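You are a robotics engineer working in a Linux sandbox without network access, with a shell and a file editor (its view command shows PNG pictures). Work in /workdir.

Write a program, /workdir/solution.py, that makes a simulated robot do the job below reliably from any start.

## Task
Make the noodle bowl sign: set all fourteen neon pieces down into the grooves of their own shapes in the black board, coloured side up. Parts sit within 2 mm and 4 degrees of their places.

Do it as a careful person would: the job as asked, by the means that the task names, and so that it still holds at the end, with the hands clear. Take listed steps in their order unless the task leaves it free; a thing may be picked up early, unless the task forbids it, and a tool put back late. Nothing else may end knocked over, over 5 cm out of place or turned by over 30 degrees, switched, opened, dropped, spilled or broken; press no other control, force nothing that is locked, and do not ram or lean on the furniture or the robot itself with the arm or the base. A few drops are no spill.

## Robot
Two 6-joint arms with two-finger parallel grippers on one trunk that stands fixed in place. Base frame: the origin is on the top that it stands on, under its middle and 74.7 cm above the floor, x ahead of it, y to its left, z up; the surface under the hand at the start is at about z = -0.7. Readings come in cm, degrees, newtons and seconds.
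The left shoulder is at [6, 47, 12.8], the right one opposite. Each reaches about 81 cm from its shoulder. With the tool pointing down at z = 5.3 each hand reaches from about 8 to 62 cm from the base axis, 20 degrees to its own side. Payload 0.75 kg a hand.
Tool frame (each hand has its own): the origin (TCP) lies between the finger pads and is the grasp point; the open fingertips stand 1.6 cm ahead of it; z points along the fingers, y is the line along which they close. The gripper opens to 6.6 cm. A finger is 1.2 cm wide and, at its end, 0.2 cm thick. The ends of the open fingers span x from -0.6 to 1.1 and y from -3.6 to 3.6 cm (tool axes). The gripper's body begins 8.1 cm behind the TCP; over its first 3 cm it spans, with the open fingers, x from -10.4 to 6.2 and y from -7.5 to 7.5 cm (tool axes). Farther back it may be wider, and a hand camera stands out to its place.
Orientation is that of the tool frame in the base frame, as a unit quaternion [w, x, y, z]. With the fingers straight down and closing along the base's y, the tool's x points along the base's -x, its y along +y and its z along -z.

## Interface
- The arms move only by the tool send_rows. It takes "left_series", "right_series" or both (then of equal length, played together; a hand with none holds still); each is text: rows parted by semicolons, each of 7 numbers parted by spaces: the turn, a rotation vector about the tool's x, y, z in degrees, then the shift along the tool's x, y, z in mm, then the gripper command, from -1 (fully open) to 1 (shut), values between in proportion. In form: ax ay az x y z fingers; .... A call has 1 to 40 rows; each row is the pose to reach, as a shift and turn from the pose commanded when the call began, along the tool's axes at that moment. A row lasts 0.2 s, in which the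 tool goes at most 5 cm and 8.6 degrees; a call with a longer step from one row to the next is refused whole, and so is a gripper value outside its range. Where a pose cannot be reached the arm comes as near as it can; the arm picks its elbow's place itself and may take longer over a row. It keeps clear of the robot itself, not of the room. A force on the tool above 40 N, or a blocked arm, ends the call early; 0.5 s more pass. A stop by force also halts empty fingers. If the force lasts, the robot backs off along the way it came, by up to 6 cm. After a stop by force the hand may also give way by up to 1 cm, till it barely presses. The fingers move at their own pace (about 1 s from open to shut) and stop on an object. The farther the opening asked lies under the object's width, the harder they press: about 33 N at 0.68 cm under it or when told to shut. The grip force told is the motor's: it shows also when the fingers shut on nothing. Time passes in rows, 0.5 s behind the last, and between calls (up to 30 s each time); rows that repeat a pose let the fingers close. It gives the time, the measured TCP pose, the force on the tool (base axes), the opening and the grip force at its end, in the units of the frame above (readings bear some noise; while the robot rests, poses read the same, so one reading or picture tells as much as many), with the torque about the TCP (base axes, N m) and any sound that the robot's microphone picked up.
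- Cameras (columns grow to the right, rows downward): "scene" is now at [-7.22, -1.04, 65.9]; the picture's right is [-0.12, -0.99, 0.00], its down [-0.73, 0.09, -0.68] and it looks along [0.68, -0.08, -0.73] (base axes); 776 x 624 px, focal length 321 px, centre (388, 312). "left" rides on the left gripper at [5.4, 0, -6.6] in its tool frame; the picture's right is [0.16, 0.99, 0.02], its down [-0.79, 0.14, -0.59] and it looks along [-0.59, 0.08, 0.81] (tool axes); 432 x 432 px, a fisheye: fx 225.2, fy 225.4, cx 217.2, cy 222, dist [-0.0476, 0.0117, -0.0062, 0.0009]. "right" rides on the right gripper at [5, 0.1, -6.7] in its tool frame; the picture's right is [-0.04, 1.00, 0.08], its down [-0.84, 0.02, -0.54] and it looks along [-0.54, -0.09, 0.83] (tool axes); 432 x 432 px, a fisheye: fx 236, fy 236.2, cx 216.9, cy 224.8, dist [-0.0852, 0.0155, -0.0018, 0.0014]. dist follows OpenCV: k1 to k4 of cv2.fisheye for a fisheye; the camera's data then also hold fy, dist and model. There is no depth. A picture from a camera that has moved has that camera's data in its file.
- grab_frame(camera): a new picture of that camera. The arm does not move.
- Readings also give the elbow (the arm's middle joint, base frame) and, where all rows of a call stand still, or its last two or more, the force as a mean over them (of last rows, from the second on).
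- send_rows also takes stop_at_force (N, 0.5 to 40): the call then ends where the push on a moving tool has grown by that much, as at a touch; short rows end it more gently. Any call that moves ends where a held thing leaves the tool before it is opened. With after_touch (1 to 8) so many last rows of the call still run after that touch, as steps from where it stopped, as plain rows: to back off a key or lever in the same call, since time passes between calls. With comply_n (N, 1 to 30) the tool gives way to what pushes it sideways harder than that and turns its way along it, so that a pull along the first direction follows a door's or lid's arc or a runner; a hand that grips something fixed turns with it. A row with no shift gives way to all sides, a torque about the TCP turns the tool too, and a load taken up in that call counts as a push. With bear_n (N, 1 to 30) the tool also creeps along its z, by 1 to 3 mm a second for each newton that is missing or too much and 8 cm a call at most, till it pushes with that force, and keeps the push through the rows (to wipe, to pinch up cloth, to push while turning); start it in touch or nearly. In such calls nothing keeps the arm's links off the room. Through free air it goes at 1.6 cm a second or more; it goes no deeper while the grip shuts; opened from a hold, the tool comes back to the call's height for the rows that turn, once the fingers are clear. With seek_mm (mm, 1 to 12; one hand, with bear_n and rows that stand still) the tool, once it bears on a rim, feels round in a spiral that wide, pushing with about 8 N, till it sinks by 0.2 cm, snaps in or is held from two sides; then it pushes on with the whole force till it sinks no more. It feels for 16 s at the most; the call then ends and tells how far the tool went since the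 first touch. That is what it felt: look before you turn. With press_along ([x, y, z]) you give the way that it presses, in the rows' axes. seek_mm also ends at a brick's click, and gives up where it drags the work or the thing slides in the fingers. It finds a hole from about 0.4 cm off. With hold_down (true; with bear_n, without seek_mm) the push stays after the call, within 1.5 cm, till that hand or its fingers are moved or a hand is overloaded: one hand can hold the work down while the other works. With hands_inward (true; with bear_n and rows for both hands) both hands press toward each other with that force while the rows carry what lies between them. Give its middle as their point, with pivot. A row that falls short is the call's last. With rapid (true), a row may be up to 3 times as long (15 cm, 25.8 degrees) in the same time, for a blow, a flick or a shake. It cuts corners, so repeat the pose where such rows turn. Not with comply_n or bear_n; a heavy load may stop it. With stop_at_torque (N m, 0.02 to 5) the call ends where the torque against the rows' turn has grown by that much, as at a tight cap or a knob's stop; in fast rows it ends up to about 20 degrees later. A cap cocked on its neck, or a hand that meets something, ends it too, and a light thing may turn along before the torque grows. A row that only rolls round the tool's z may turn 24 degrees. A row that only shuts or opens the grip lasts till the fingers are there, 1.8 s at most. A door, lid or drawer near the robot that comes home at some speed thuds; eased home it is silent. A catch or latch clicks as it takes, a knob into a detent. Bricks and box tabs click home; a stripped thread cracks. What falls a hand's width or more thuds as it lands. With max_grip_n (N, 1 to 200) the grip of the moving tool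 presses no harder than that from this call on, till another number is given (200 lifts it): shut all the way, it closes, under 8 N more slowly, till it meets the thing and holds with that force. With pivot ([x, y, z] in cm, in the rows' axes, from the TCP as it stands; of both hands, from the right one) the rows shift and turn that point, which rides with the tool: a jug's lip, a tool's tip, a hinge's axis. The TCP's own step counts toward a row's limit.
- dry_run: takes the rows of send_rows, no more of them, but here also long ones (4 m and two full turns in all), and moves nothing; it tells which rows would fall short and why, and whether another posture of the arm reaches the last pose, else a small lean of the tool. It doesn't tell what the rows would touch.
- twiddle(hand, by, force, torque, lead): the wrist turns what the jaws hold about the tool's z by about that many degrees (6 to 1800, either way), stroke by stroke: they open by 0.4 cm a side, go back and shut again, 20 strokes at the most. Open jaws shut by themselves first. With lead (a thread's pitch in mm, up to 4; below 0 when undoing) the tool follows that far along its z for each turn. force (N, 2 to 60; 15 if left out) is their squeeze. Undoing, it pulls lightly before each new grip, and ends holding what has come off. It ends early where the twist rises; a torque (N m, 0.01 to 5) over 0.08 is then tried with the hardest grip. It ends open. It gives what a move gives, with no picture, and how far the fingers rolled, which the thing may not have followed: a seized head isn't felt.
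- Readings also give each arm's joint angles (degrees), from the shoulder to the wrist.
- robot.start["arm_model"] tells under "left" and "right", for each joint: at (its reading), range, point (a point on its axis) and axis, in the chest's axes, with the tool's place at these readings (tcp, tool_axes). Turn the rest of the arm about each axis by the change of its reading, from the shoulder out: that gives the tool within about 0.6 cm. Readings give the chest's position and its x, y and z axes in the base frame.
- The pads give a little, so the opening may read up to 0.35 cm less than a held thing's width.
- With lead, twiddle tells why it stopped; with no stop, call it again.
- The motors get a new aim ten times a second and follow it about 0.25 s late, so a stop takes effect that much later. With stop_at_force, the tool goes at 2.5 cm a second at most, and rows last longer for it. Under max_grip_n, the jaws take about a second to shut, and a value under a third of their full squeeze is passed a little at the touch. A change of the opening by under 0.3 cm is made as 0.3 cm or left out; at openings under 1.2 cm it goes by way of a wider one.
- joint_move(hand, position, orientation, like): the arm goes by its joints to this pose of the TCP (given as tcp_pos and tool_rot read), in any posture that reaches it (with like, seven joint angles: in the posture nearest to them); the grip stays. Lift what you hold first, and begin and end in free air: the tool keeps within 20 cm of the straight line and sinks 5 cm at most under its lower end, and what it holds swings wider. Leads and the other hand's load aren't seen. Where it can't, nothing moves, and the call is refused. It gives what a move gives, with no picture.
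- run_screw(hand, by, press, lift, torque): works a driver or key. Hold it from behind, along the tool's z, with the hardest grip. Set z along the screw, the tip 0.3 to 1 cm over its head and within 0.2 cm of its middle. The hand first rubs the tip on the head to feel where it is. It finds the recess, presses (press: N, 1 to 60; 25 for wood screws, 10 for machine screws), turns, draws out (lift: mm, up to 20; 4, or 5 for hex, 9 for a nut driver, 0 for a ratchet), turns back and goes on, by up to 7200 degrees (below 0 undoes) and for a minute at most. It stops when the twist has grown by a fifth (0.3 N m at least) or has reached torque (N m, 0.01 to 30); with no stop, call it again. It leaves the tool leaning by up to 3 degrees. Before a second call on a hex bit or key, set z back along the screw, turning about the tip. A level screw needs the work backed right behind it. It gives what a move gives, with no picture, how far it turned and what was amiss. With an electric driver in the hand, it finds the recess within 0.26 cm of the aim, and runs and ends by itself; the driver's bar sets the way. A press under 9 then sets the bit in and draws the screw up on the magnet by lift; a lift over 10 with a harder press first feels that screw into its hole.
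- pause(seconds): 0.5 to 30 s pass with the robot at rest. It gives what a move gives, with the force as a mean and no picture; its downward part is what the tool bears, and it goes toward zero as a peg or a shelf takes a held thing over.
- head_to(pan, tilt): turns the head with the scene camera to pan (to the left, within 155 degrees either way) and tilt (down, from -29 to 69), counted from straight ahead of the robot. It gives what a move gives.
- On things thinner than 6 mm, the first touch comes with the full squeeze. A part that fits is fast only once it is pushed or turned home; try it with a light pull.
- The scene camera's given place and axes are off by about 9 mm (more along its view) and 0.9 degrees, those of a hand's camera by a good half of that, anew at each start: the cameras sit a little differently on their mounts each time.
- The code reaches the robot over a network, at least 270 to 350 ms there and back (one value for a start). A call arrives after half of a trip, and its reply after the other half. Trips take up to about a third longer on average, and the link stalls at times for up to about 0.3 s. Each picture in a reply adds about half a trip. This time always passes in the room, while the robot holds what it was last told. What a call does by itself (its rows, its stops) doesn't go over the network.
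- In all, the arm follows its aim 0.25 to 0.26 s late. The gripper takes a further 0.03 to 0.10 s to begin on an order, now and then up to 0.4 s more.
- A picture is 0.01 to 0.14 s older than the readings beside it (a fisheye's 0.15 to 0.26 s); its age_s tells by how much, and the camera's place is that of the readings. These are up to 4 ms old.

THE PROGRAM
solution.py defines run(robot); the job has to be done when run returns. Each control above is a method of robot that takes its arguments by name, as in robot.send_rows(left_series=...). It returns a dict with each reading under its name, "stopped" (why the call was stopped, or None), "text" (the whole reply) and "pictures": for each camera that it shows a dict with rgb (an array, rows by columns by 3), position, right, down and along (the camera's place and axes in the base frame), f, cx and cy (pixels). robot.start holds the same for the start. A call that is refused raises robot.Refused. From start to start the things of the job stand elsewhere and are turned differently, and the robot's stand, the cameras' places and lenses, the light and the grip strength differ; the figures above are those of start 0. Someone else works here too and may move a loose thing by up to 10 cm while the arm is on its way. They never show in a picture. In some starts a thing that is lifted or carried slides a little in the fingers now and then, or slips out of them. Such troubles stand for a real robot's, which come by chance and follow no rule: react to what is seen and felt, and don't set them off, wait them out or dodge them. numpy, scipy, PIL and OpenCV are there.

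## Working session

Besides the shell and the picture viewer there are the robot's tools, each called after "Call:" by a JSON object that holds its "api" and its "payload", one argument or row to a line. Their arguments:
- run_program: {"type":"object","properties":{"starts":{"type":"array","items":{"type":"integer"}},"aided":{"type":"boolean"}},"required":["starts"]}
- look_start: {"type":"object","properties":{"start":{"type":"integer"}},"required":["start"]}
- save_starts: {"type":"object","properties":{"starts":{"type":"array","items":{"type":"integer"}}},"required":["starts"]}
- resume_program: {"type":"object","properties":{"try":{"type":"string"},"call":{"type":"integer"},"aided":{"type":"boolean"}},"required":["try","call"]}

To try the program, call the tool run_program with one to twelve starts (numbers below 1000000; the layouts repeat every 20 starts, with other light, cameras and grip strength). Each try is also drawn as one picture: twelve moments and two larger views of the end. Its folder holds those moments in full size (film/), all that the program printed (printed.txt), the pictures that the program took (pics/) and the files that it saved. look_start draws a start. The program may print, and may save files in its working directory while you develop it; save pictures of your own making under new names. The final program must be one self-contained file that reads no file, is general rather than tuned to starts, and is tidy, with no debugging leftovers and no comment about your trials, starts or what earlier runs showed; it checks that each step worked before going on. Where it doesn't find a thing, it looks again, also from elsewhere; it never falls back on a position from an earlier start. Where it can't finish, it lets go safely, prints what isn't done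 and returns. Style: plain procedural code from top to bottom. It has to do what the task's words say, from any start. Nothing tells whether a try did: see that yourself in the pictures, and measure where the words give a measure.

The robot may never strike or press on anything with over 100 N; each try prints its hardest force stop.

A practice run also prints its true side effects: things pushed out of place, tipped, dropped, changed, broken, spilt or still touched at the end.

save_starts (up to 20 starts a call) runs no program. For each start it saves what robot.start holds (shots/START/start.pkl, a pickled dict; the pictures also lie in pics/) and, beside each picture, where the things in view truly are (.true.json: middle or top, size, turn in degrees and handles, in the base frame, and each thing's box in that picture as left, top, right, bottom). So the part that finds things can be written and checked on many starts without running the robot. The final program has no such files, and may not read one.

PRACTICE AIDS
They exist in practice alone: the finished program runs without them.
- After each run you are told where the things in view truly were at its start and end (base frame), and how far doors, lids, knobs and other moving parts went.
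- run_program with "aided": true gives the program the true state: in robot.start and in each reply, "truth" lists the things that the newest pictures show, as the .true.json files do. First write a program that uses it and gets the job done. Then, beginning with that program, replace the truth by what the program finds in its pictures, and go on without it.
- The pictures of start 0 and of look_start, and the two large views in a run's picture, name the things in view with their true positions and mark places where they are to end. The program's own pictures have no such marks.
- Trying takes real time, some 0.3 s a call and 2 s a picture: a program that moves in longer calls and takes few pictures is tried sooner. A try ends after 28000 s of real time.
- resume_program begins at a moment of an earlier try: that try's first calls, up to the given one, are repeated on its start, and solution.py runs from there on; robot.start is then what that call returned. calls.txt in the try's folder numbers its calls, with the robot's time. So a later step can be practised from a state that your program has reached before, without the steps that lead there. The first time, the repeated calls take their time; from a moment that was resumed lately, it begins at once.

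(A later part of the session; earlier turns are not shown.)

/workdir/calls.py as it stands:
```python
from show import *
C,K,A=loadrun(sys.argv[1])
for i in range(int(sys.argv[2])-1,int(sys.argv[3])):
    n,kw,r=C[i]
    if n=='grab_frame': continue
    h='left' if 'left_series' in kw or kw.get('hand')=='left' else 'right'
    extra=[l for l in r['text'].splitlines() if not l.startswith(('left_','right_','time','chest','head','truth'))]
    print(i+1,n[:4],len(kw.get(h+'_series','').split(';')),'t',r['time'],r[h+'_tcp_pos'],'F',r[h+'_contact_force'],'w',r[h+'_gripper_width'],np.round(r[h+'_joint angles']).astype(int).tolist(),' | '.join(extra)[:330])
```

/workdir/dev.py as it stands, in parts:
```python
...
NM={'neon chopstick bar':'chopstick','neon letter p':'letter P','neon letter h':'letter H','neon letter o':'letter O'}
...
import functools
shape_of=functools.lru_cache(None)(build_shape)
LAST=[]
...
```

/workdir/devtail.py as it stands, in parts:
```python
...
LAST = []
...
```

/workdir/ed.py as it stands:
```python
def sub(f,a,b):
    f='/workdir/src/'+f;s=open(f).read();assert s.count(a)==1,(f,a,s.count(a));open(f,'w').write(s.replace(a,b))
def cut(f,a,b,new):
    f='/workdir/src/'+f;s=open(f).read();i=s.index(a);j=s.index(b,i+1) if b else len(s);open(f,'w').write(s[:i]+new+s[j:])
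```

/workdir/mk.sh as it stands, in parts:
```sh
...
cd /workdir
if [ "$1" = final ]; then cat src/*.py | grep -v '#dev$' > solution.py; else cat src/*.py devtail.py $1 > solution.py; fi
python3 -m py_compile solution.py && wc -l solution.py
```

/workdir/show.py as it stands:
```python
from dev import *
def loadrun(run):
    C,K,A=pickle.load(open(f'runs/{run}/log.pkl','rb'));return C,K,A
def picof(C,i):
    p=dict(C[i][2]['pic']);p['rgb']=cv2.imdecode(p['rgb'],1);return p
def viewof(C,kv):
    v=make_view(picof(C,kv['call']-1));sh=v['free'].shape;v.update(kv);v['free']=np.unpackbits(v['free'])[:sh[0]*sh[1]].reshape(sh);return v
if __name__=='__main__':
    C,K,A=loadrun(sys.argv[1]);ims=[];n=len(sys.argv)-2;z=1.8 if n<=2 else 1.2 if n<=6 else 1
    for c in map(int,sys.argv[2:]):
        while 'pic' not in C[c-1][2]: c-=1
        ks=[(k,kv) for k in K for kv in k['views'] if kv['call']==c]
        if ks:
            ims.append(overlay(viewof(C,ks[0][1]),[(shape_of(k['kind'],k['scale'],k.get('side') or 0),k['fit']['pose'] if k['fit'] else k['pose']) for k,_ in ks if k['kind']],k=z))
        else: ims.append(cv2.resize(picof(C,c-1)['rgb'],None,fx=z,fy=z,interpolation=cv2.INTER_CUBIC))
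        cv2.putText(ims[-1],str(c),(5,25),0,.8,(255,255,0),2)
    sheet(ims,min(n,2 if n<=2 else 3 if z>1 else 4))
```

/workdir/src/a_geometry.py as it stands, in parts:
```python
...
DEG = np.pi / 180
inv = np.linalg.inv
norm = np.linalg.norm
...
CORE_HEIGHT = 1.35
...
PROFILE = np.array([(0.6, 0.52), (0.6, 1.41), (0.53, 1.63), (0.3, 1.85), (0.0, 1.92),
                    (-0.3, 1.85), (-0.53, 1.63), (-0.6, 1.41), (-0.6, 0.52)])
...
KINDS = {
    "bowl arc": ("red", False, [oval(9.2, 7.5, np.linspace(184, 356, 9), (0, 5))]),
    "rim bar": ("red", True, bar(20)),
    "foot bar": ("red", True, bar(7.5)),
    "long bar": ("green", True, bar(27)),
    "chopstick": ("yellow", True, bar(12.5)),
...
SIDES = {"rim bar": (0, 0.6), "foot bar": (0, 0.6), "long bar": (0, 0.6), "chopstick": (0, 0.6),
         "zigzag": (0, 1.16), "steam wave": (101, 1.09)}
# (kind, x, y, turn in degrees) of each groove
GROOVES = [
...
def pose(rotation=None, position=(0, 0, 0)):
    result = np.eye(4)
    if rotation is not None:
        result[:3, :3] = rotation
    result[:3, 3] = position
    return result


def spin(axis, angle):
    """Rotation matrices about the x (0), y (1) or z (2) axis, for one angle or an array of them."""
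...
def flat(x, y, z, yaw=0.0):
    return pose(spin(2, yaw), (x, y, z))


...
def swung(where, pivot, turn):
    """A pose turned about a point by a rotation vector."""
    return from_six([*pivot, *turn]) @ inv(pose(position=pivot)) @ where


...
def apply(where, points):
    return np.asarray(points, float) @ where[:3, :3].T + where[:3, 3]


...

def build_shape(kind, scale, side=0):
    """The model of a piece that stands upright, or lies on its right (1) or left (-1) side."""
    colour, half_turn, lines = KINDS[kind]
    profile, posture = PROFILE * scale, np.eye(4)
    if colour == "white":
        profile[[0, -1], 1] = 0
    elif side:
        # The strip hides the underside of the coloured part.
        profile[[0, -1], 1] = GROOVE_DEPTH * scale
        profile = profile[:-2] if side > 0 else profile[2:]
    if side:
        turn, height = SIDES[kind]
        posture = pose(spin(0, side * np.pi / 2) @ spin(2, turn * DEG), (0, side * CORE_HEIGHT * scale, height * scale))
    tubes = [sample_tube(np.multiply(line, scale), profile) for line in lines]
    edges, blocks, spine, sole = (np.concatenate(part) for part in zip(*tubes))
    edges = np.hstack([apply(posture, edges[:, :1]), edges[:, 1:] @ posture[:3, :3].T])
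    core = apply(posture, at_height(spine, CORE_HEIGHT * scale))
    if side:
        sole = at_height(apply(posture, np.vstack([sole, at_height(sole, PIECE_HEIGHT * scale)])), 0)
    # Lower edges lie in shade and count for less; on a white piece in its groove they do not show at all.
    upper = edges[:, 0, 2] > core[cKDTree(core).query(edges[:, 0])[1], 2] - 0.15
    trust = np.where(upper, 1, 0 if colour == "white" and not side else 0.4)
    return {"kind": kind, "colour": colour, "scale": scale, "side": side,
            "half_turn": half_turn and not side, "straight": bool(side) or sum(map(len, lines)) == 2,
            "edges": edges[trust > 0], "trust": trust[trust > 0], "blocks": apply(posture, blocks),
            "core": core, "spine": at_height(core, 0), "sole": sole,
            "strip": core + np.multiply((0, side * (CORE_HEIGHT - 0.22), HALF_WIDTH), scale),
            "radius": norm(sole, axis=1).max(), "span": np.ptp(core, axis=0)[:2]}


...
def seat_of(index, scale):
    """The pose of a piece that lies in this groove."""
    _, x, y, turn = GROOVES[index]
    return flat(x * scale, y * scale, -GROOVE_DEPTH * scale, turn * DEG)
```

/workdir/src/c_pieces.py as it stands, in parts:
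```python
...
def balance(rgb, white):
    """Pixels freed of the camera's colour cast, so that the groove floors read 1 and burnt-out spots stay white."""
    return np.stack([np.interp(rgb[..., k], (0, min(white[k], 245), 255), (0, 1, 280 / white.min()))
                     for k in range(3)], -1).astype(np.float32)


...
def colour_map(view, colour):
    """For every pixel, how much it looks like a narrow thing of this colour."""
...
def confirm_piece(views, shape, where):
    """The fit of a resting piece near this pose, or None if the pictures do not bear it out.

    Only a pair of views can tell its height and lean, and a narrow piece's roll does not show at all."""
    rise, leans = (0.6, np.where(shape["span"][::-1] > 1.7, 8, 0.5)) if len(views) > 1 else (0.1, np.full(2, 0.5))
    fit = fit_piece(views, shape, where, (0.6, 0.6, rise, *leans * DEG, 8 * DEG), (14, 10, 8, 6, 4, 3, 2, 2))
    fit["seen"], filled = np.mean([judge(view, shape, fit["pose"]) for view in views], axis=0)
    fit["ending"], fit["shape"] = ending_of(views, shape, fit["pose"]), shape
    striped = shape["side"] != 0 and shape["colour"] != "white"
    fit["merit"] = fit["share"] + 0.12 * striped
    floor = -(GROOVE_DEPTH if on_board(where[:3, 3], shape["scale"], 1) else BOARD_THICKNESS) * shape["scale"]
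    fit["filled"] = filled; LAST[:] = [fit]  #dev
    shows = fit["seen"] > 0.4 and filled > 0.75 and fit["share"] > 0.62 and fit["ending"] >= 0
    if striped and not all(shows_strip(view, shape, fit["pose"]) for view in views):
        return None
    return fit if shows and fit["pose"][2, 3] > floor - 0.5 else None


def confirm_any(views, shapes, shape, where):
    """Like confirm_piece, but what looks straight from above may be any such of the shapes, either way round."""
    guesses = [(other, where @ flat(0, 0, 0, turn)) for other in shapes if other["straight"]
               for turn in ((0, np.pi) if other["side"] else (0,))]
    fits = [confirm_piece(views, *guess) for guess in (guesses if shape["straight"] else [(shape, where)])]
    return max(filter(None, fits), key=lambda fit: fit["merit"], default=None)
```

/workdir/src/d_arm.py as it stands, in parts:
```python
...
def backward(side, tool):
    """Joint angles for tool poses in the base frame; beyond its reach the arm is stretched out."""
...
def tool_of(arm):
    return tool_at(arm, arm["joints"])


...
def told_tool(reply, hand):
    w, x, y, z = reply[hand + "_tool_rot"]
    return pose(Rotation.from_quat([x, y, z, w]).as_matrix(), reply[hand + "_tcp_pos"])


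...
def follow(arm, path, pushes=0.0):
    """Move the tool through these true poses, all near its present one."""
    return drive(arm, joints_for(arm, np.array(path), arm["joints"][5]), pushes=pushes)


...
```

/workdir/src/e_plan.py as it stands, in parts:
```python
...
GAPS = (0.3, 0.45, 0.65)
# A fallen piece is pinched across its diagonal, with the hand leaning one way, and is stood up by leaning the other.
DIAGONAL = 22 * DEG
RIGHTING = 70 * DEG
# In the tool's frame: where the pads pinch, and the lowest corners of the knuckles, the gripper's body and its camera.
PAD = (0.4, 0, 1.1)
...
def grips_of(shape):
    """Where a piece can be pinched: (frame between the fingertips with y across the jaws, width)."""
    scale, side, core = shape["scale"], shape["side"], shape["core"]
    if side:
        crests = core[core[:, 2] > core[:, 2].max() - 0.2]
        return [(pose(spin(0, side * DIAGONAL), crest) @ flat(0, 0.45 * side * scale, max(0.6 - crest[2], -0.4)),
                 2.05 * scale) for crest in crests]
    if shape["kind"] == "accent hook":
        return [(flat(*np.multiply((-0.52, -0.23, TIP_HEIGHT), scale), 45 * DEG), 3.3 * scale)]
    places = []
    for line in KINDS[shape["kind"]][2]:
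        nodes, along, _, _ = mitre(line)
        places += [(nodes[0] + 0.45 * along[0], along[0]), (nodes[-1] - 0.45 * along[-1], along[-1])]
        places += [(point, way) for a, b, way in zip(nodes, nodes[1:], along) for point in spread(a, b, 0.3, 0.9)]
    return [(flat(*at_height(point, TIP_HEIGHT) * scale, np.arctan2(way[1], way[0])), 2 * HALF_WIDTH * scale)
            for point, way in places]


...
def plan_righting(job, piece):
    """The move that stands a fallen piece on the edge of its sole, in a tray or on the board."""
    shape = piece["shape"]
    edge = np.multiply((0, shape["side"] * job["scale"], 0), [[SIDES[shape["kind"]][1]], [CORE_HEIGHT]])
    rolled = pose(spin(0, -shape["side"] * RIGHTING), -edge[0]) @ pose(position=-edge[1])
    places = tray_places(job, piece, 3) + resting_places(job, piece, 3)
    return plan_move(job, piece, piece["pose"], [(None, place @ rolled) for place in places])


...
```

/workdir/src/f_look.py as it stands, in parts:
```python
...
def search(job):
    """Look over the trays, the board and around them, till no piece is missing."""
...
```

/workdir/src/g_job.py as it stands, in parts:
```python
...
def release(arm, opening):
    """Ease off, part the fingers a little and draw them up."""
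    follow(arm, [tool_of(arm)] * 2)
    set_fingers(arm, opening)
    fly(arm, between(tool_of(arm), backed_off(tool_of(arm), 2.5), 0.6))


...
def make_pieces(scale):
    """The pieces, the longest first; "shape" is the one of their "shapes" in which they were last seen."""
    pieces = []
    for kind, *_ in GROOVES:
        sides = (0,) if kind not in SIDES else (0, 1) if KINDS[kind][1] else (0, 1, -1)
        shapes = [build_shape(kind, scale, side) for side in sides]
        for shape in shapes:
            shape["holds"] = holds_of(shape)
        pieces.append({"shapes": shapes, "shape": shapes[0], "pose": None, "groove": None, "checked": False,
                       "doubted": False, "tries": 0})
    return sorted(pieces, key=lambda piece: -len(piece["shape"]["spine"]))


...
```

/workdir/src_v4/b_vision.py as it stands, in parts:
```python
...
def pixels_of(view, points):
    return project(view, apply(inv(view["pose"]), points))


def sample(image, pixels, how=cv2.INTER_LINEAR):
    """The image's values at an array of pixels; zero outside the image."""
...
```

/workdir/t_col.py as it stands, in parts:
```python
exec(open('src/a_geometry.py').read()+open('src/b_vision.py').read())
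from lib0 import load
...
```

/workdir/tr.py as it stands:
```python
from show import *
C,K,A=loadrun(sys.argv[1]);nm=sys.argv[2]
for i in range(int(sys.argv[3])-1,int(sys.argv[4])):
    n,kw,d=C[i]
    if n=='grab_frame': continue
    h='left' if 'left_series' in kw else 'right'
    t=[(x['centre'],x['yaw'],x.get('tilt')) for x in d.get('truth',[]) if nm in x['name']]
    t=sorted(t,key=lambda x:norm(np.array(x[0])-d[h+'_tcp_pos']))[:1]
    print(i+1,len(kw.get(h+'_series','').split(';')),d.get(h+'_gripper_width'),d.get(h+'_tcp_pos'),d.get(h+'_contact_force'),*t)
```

View /workdir/v/m.png

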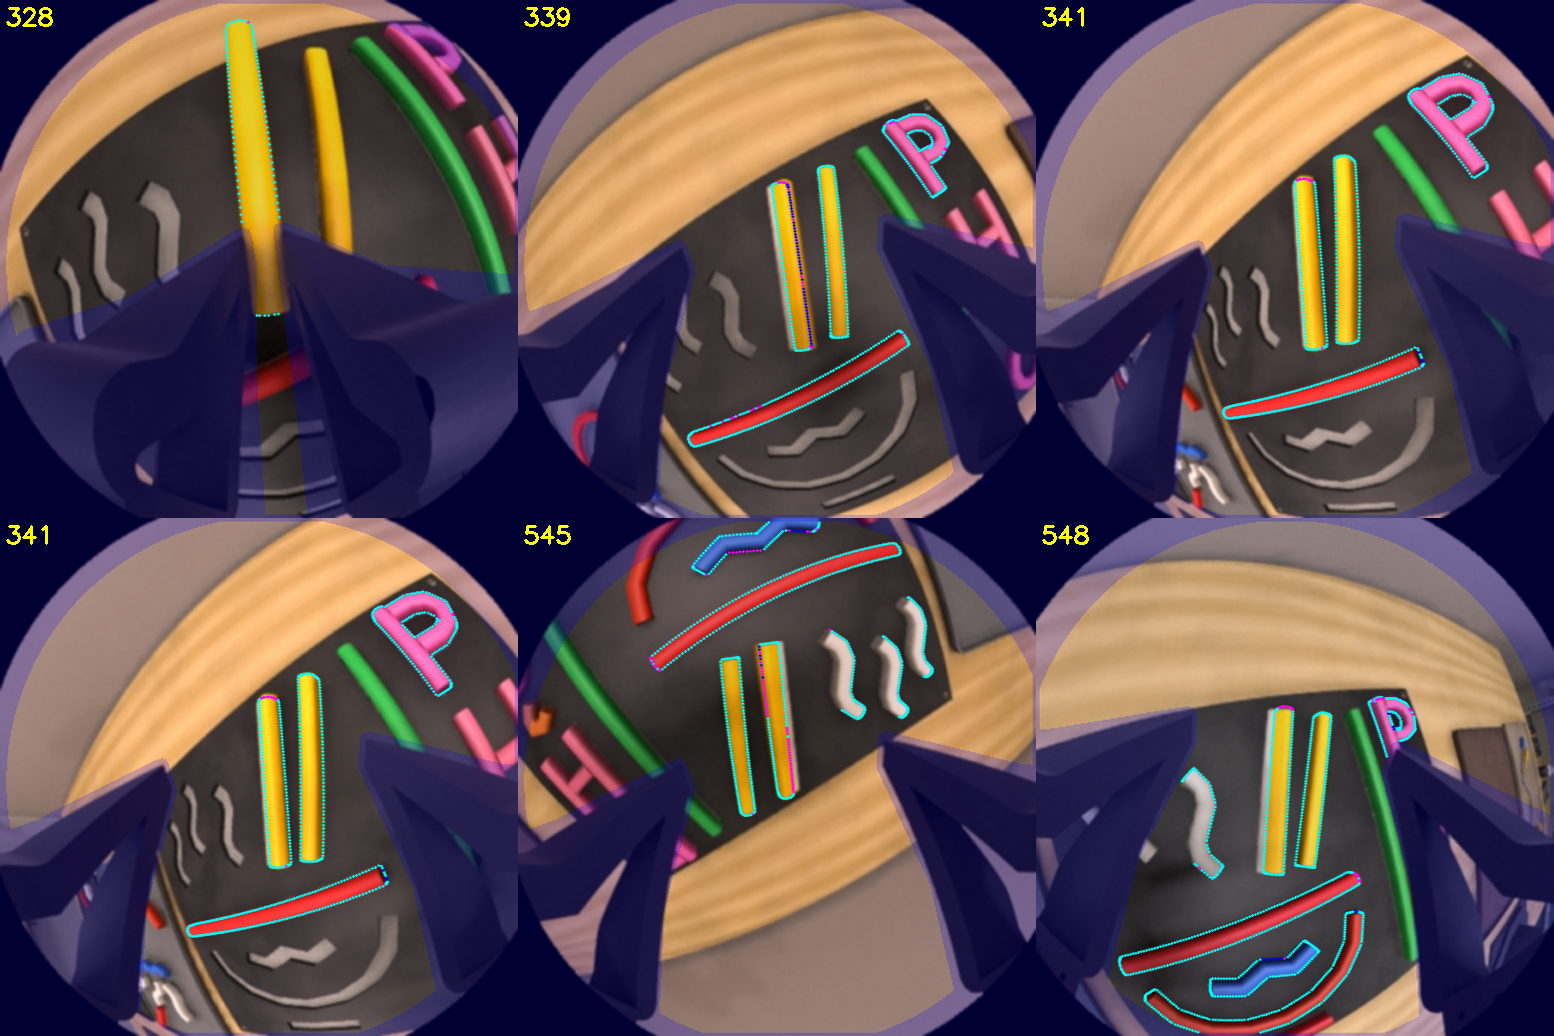

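```bash
cd /workdir && python3 calls.py 022_start113 326 338 | cut -c1-260; python3 - <<'E'
from show import *
C,K,A=loadrun('022_start113')
for i in (328,330,331,334,335): print(i+1,C[i][1]['right_series'][-110:],C[i][2]['right_joint angles'],backward(1,told_tool(C[i][2],'right'))/DEG)
print(A[1]['model'][6:12]/DEG)
# ease-off rise statistics
R=[]
for d in sorted(glob.glob('runs/02[12]_*'))+sorted(glob.glob('runs/012_*')):
    C,K,A=loadrun(d[5:])
    for i in range(2,len(C)):
        if all(C[j][0]=='send_rows' for j in (i-2,i-1,i)):
            h='left' if 'left_series' in C[i][1] else 'right'
            w=[C[j][2][h+'_gripper_width'] for j in (i-2,i-1,i)]
            if w[2]-w[1]>.3 and C[i-1][2][h+'_gripper_force']>10 and w[2]<5 and w[1]>.5:
                p=np.array([C[j][2][h+'_tcp_pos'] for j in (i-2,i-1,i)])
                R.append((C[i][2][h+'_joint angles'][3],p[1,2]-p[0,2],p[2,2]-p[0,2],d[5:],i+1))
R.sort()
for r in R[:22]: print(r[0],round(r[1],2),round(r[2],2),*r[3:])
a=np.array([r[:3] for r in R]);print(len(a),np.percentile(a[22:,1],[0,50,99,100]))
E
```

```text
326 send 40 t 701.5 [49.08, -2.77, 5.43] F [10.3, 13.4, -2.6] w 1.01 [55, 63, 0, 24, -31, 88, -100] right joints allow a turn about the tool's z of: [270.0, -70.0]
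327 send 3 t 702.9 [49.22, -1.81, 5.11] F [12.5, 18.4, -0.3] w 1.01 [56, 62, 0, 28, -31, 84, -104] right joints allow a turn about the tool's z of: [280.0, -70.0]
329 send 4 t 705.2 [49.19, -1.95, 2.76] F [3.0, 2.6, 0.6] w 1.01 [56, 62, 0, 32, -31, 80, -102] right joints allow a turn about the tool's z of: [270.0, -70.0]
331 send 2 t 706.9 [49.07, -1.8, 2.67] F [-13.3, -19.6, 0.3] w 1.01 [56, 62, 0, 31, -32, 80, -102] right joints allow a turn about the tool's z of: [270.0, -70.0]
332 send 2 t 708.1 [49.05, -1.83, 2.64] F [9.1, 13.7, -4.2] w 1.01 [56, 62, 0, 31, -32, 80, -102] right joints allow a turn about the tool's z of: [270.0, -70.0]
333 send 17 t 712.3 [49.12, -1.72, 2.21] F [-2.2, -6.8, -0.7] w 1.01 [56, 63, 0, 31, -31, 80, -102] right joints allow a turn about the tool's z of: [270.0, -70.0]
334 send 17 t 716.6 [49.12, -1.72, 2.21] F [3.7, 4.5, 6.2] w 1.01 [56, 63, 0, 31, -31, 80, -102] right joints allow a turn about the tool's z of: [270.0, -70.0]
335 send 2 t 717.8 [49.2, -1.57, 2.89] F [-12.7, -18.5, 0.4] w 1.01 [56, 64, 0, 28, -31, 82, -103] right joints allow a turn about the tool's z of: [270.0, -70.0]
336 send 3 t 719.4 [49.16, -1.65, 2.45] F [-0.9, -2.6, -0.3] w 2.42 [56, 64, 0, 28, -31, 82, -102] right joints allow a turn about the tool's z of: [270.0, -70.0]
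337 send 5 t 721.3 [49.0, -1.77, 5.03] F [-10.1, -15.8, -0.5] w 2.41 [56, 63, 0, 25, -30, 86, -105] right joints allow a turn about the tool's z of: [280.0, -70.0]
338 send 6 t 723.3 [51.71, -3.72, 12.17] F [-5.4, -5.9, -4.0] w 6.58 [54, 55, 0, 31, -38, 82, -103] right joints allow a turn about the tool's z of: [270.0, -70.0]
329 719 5.408 1.000;-0.379 0.403 -0.195 -12.203 -0.666 16.025 1.000;-0.959 0.405 -0.621 -18.590 0.403 25.417 1.000 [55.6, 61.7, 0.0, 32.1, -31.3, 79.9, -102.2] [  55.64   61.86   31.86  -31.33   80.02 -102.35]
331 0.071 0.117 -0.350 -2.310 -2.047 2.221 1.000;0.071 0.117 -0.350 -2.310 -2.047 2.221 1.000 [55.9, 62.2, 0.0, 31.4, -31.6, 80.2, -102.3] [  55.87   62.31   31.2   -31.51   80.38 -102.24]
332 0.909 -0.080 0.897 9.706 0.569 -10.413 1.000;0.909 -0.080 0.897 9.706 0.569 -10.413 1.000 [55.9, 62.2, 0.0, 31.4, -31.6, 80.2, -102.2] [  55.86   62.07   31.72  -31.5    80.1  -102.22]
335 0.554 0.682 0.998 11.700 -0.329 -10.453 1.000;0.554 0.682 0.998 11.700 -0.329 -10.453 1.000 [55.8, 63.9, 0.0, 27.5, -31.0, 82.2, -102.8] [  55.78   64.15   26.98  -30.92   82.51 -102.81]
336 0.000 -0.000 0.266;0.000 -0.000 -0.000 0.000 -0.000 -0.000 0.266;0.000 -0.000 -0.000 0.000 -0.000 -0.000 0.266 [55.8, 63.9, 0.0, 28.4, -31.0, 81.6, -102.5] [  55.75   63.84   28.4   -30.9    81.62 -102.55]
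[-0.07 -0.2   0.11  1.59  0.17  1.82]
28.4 0.68 0.24 022_start113 336
31.8 0.18 0.06 022_start115 450
33.2 0.02 0.01 012_start35 447
34.2 3.83 3.54 021_start23 297
34.8 0.03 -0.16 022_start119 330
36.6 0.01 -0.04 022_start111 301
36.9 0.11 0.27 012_start22 429
37.2 0.02 0.02 022_start108 471
37.2 0.22 0.43 022_start108 82
37.5 0.14 0.13 022_start119 569
38.5 0.52 0.55 022_start119 248
38.7 0.52 0.53 022_start113 282
38.9 -0.01 0.0 022_start105 373
39.1 0.02 0.03 021_start29 533
39.5 -0.01 -0.02 012_start30 492
39.6 0.02 -0.03 012_start28 451
39.8 -0.01 0.05 022_start114 241
39.9 -0.08 -0.12 012_start28 195
40.2 -0.04 -0.13 012_start28 80
40.2 0.01 -0.09 022_start116 352
40.6 0.3 0.69 022_start119 481
41.1 -0.01 -0.02 022_start110 505
422 [-0.09  0.    0.32  3.37]
```

```bash
cd /workdir && cat > t_wedge.py <<'E'
from show import *
C,K,A=loadrun('022_start113')
for k in K:
    if k['tag']=='piece' and k['kind']=='chopstick' and k['call']>338 and norm(k['pose'][:2,3]-seat_of(4,k['scale'])[:2,3])<1:
        vs=[viewof(C,v) for v in k['views']];o=[]
        for side,roll in ((0,0),(1,0),(1,35)):
            sh=shape_of('chopstick',k['scale'],side);b=[]
            for t in (0,np.pi)[:1+side]:
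                W=k['pose']@flat(0,0,0.6*side,t)@swung(np.eye(4),(0,0,.6),(-roll*DEG,0,0))
                f=confirm_piece(vs,sh,W);L=LAST[0]
                st=[]
                for v in vs:
                    px=pixels_of(v,apply(L['pose'],sh['strip']));st.append('%.1f/%.1f'%(np.median(balance(sample(v['rgb'],px),v['white']).min(-1)),(sample(colour_map(v,'white'),px)>.3).mean()))
                b.append((max(st),'%d sh%.2f z%.1f %s'%(bool(f),L['share'],L['pose'][2,3],' '.join(st) if side else '')))
            o.append(max(b)[1])
        print(k['call'],' | '.join(o))
E
python3 t_wedge.py; python3 - <<'E'
from show import *
import re
Z=[];S=[]
for d in sorted(glob.glob('runs/02[12]_*'))+sorted(glob.glob('runs/012_*')):
    N=open(d+'/notes.txt').read().splitlines()
    for a,b in zip(N,N[1:]):
        m=re.search(r'off (\D+) \d+ \[(.*)\]',b)
        if a.endswith('aimed') and m:
            v=list(map(float,m[2].split()))
            if v[0]<3 and v[2]<4: Z.append((v[1],v[2],v[0],m[1],d[5:],b.split()[0]))
    C,K,A=loadrun(d[5:])
    for k in K:
        if k['tag']=='piece' and k['kind'] in SIDES and KINDS[k['kind']][0]!='white' and k['side']==0 and abs(k['pose'][2,3]+.6*k['scale'])<.001: S.append((round(k['fit']['share'],2),k['kind'],d[10:],k['call']))
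Z.sort();print(len(Z),Z[:8]);print(sorted(Z,key=lambda z:z[1])[:6]);S.sort();print(len(S),S[:24])
E
```

```text
341 1 sh0.70 z-0.9  | 0 sh0.71 z-0.3 1.1/0.9 0.5/0.9 | 0 sh0.99 z0.0 1.1/1.0 1.0/0.0
451 1 sh0.65 z-1.0  | 0 sh0.68 z0.3 1.2/1.0 0.8/0.9 | 1 sh0.97 z-0.1 1.2/1.0 1.0/1.0
507 1 sh0.73 z-0.9  | 0 sh0.50 z0.1 0.4/0.0 0.8/1.0 | 1 sh0.95 z-0.1 1.4/1.0 1.1/1.0
532 1 sh0.72 z-0.7  | 0 sh0.48 z0.5 1.1/0.8 0.3/0.0 | 1 sh0.97 z-0.0 1.2/0.9 1.5/1.0
541 1 sh0.65 z-0.9  | 0 sh0.54 z-0.4 0.4/0.0 1.0/1.0 | 0 sh0.99 z0.0 0.7/0.0 1.0/1.0
545 1 sh0.62 z-0.9  | 0 sh0.57 z-0.4 0.3/0.1 0.8/1.0 | 0 sh0.99 z0.0 0.7/0.0 1.0/1.0
550 1 sh0.74 z-0.3  | 0 sh0.54 z0.0 0.6/0.0 0.7/1.0 | 1 sh0.99 z-0.0 1.1/1.0 1.0/1.0Traceback (most recent call last):
  File "<stdin>", line 13, in <module>
KeyError: 'side'
```

```bash
cd /workdir && python3 - <<'E'
from ed import *
sub('a_geometry.py','''def build_shape(kind, scale, side=0):
    """The model of a piece that stands upright, or lies on its right (1) or left (-1) side."""
    colour, half_turn, lines = KINDS[kind]
    profile, posture = PROFILE * scale, np.eye(4)
''','''def build_shape(kind, scale, roll=0):
    """The model of a piece that stands upright, or has rolled to its right by so many degrees."""
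    colour, half_turn, lines = KINDS[kind]
    profile, posture, side = PROFILE * scale, np.eye(4), np.sign(roll)
''')
sub('a_geometry.py','''        posture = pose(spin(0, side * np.pi / 2) @ spin(2, turn * DEG), (0, side * CORE_HEIGHT * scale, height * scale))
''','''        posture = pose(spin(0, roll * DEG), (0, 0, height * scale)) @ flat(0, 0, -CORE_HEIGHT * scale, turn * DEG)
''')
sub('a_geometry.py','''"scale": scale, "side": side,''','''"scale": scale, "roll": roll, "side": side,''')
sub('a_geometry.py','''# (kind, x, y, turn in degrees) of each groove''','''# A bar that topples in a groove stays wedged there, rolled by so many degrees.
WEDGED = 55
# (kind, x, y, turn in degrees) of each groove''')
sub('c_pieces.py','''    striped = shape["side"] != 0 and shape["colour"] != "white"
    fit["merit"] = fit["share"] + 0.12 * striped
''','''    striped = abs(shape["roll"]) == 90 and shape["colour"] != "white"
    fit["merit"] = fit["share"] + 0.12 * striped - 0.1 * (shape["roll"] == WEDGED)
''')
sub('e_plan.py','''        return [(pose(spin(0, side * DIAGONAL), crest) @ flat(0, 0.45 * side * scale, max(0.6 - crest[2], -0.4)),
                 2.05 * scale) for crest in crests]
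''','''        lean = spin(0, shape["roll"] * DEG - side * DIAGONAL)
        return [(pose(lean, crest) @ flat(0, 0.45 * side * scale, max(0.6 - crest[2], -0.4)), 2.05 * scale)
                for crest in crests]
''')
sub('e_plan.py','''# A fallen piece is pinched across its diagonal, with the hand leaning one way, and is stood up by leaning the other.
DIAGONAL = 22 * DEG
RIGHTING = 70 * DEG
''','''# A fallen piece is pinched across its diagonal, with the hand at this angle to its upright. Leaning as far as
# it can, the hand then sets it down so nearly upright that it tips onto its sole.
DIAGONAL = 68 * DEG
NEARLY_UPRIGHT = 20 * DEG
''')
cut('e_plan.py','''    shape = piece["shape"]
    edge = np''','''    places = tray_places''','''    side, height = piece["shape"]["side"], SIDES[piece["shape"]["kind"]][1] * job["scale"]
    upright = pose(spin(0, -piece["shape"]["roll"] * DEG), (0, 0, CORE_HEIGHT * job["scale"])) @ flat(0, 0, -height)
    rolled = swung(upright, (0, -side * height, 0), (side * NEARLY_UPRIGHT, 0, 0))
''')
sub('g_job.py','''        sides = (0,) if kind not in SIDES else (0, 1) if KINDS[kind][1] else (0, 1, -1)
        shapes = [build_shape(kind, scale, side) for side in sides]
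''','''        shapes = [build_shape(kind, scale)]
        rolls = (90, WEDGED) if shapes[0]["straight"] else (90,) if shapes[0]["half_turn"] else (90, -90)
        shapes += [build_shape(kind, scale, roll) for roll in rolls if kind in SIDES]
''')
sub('g_job.py','''    """Ease off, part the fingers a little and draw them up."""
    follow(arm, [tool_of(arm)] * 2)
''','''    """Ease off to a light push, part the fingers a little and draw them up."""
    follow(arm, [tool_of(arm)] * 2, pushes=3)
''')
s=open('devtail.py').read().replace("['side']","['roll']");open('devtail.py','w').write(s)
s=open('dev.py').read().replace("shape_of=functools.lru_cache(None)(build_shape)","shape_of=functools.lru_cache(None)(lambda k,s,r=0:build_shape(k,s,r*90 if abs(r)==1 else r))");open('dev.py','w').write(s)
E
cat > t_any.py <<'E'
from show import *
import collections
from multiprocessing import Pool
def one(run):
    C,K,A=loadrun(run);out=[]
    for k in K:
        if k['tag']=='piece' and k['kind'] in('chopstick','rim bar','long bar','foot bar') and k['pose'] is not None:
            c=apply(inv(k['base']),k['pose'][:3,3]);T=[x for x in C[k['call']-1][2]['truth'] if NM.get(x['name'],x['name'][5:])==k['kind']]
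            if not T: continue
            t=min(T,key=lambda x:norm(x['centre']-c))
            if norm((t['centre']-c)[:2])>2.5: continue
            vs=[viewof(C,v) for v in k['views']];m=[]
            for r in (0,90,55):
                sh=shape_of(k['kind'],k['scale'],r)
                f=confirm_any(vs,[sh],sh,k['pose']);m.append(round(f['merit'],2) if f else 0)
            out.append((run,k['call'],k['kind'],t.get('tilt',0),m))
    return out
R=collections.Counter()
with Pool(2) as p:
    for o in p.imap(one,[d[5:] for a in sys.argv[1:] for d in sorted(glob.glob(f'runs/{a}*'))]):
        for e in o:
            tr=0 if e[3]<30 else 2 if e[3]<75 else 1;g=int(np.argmax(e[4])) if max(e[4]) else -1;R[tr,g]+=1
            if g!=tr and g>=0 or g==0 and e[4][0]-max(e[4][1:])<.08: print(*e)
print(R)
E
time python3 t_any.py 022 020 | tail -50
```

```text
022_start102 578 rim bar 0 [0.75, 0, 0.67]
022_start112 213 long bar 0 [0, 0, 0.9]
022_start112 656 rim bar 0 [0, 0, 0.61]
022_start114 456 long bar 0 [0, 0, 0.79]
022_start119 574 long bar 0 [0, 0, 0.68]
Counter({(0, 0): 611, (1, 1): 38, (0, -1): 7, (2, 2): 7, (0, 2): 4, (1, -1): 3})
real	1m2.660s
user	1m51.604s
sys	0m1.056s
```

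```bash
cd /workdir && for r in "300 310" "329 338" "584 593"; do python3 tr.py 022_start112 chop $r; echo; done; grep scale runs/022_start112/notes.txt
```

```text
300 37 1.9 [44.45, -40.28, 6.17] [7.0, 2.4, -0.6] ([43.1, -40.4, 4.2], 157.0, 90)
301 14 1.9 [41.71, -40.3, 4.27] [2.0, 0.8, 3.0] ([42.8, -40.4, 4.0], 158.0, 21)
302 10 1.9 [41.7, -40.14, 1.51] [2.3, 0.8, 6.3] ([42.8, -40.4, 1.1], 158.0, 21)
303 3 1.99 [41.65, -40.14, 1.5] [-1.3, 1.2, 4.6] ([42.8, -40.4, 1.1], 158.0, 21)
304 2 1.99 [41.65, -40.15, 1.5] [1.0, 0.5, -0.6] ([42.8, -40.4, 1.1], 158.0, 21)
305 3 2.58 [41.65, -40.0, 1.66] [0.0, 1.4, 1.0] ([43.2, -39.3, 0.6], 158.0, 90)
306 4 2.58 [41.32, -40.67, 1.71] [8.5, -0.3, -5.0] ([43.2, -39.3, 0.6], 158.0, 90)
307 2 2.58 [41.32, -40.69, 1.71] [2.1, -1.3, 1.1] ([43.2, -39.3, 0.6], 158.0, 90)
308 3 3.14 [41.36, -40.55, 1.88] [0.9, -0.3, 3.4] ([43.2, -39.3, 0.6], 158.0, 90)
309 5 3.19 [40.59, -42.29, 3.4] [0.1, 1.4, -5.8] ([43.2, -39.3, 0.6], 158.0, 90)
310 11 6.58 [41.16, -43.31, 12.27] [-2.1, -1.7, -6.0] ([43.2, -39.3, 0.6], 158.0, 90)

329 14 1.9 [43.25, -38.79, 5.82] [2.6, 0.1, 3.6] ([43.0, -41.1, 4.0], 68.0, 21)
330 10 1.9 [43.26, -38.61, 2.86] [2.3, 1.1, 4.9] ([43.0, -41.1, 1.1], 68.0, 21)
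331 3 1.99 [43.3, -38.63, 2.85] [-0.1, -1.0, 2.2] ([43.1, -41.1, 1.1], 68.0, 21)
332 2 1.99 [43.25, -38.64, 2.84] [-0.8, -0.4, -1.9] ([43.0, -41.1, 1.1], 68.0, 21)
333 3 2.58 [43.44, -38.65, 3.06] [-0.7, -1.3, 2.3] ([44.0, -41.5, 0.6], 69.0, 90)
334 4 2.58 [42.71, -38.4, 3.02] [7.3, 2.2, -4.8] ([44.0, -41.5, 0.6], 69.0, 90)
335 2 2.58 [42.8, -38.31, 3.06] [1.6, 1.7, 1.1] ([44.0, -41.5, 0.6], 69.0, 90)
336 3 3.11 [42.8, -38.42, 3.24] [-0.4, -1.4, 0.5] ([44.0, -41.5, 0.6], 69.0, 90)
337 5 3.19 [41.08, -37.85, 5.0] [7.7, 3.4, -4.7] ([44.0, -41.5, 0.6], 69.0, 90)
338 20 6.58 [45.76, -42.46, 13.05] [-10.0, -0.6, -2.9] ([44.0, -41.5, 0.6], 69.0, 90)

584 14 1.9 [43.07, -40.94, 4.23] [3.1, -0.8, 3.8] ([43.0, -40.6, 4.0], 158.0, 21)
585 10 1.9 [42.99, -40.79, 1.47] [1.5, 0.5, 5.8] ([43.0, -40.5, 1.1], 159.0, 21)
586 3 1.99 [43.02, -40.75, 1.45] [-3.3, 1.7, 5.2] ([43.0, -40.5, 1.1], 159.0, 21)
587 2 1.99 [43.03, -40.69, 1.45] [-1.8, 1.6, 0.3] ([43.0, -40.5, 1.1], 159.0, 21)
588 3 2.58 [43.02, -40.54, 1.64] [-1.9, 1.1, 2.5] ([43.4, -39.4, 0.6], 159.0, 90)
589 4 2.58 [42.72, -41.16, 1.67] [9.0, 0.0, -4.6] ([43.4, -39.4, 0.6], 159.0, 90)
590 2 2.58 [42.74, -41.18, 1.67] [5.4, -1.9, -0.5] ([43.4, -39.4, 0.6], 159.0, 90)
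591 3 3.11 [42.8, -41.06, 1.85] [1.2, 0.1, 2.0] ([43.4, -39.4, 0.6], 159.0, 90)
592 5 3.19 [42.01, -42.77, 3.32] [-1.3, 1.7, -7.3] ([43.4, -39.4, 0.6], 159.0, 90)
593 11 6.58 [41.47, -43.34, 12.26] [-3.0, -0.9, -5.9] ([43.4, -39.4, 0.6], 159.0, 90)

47 scale 0.9911035783933756
```

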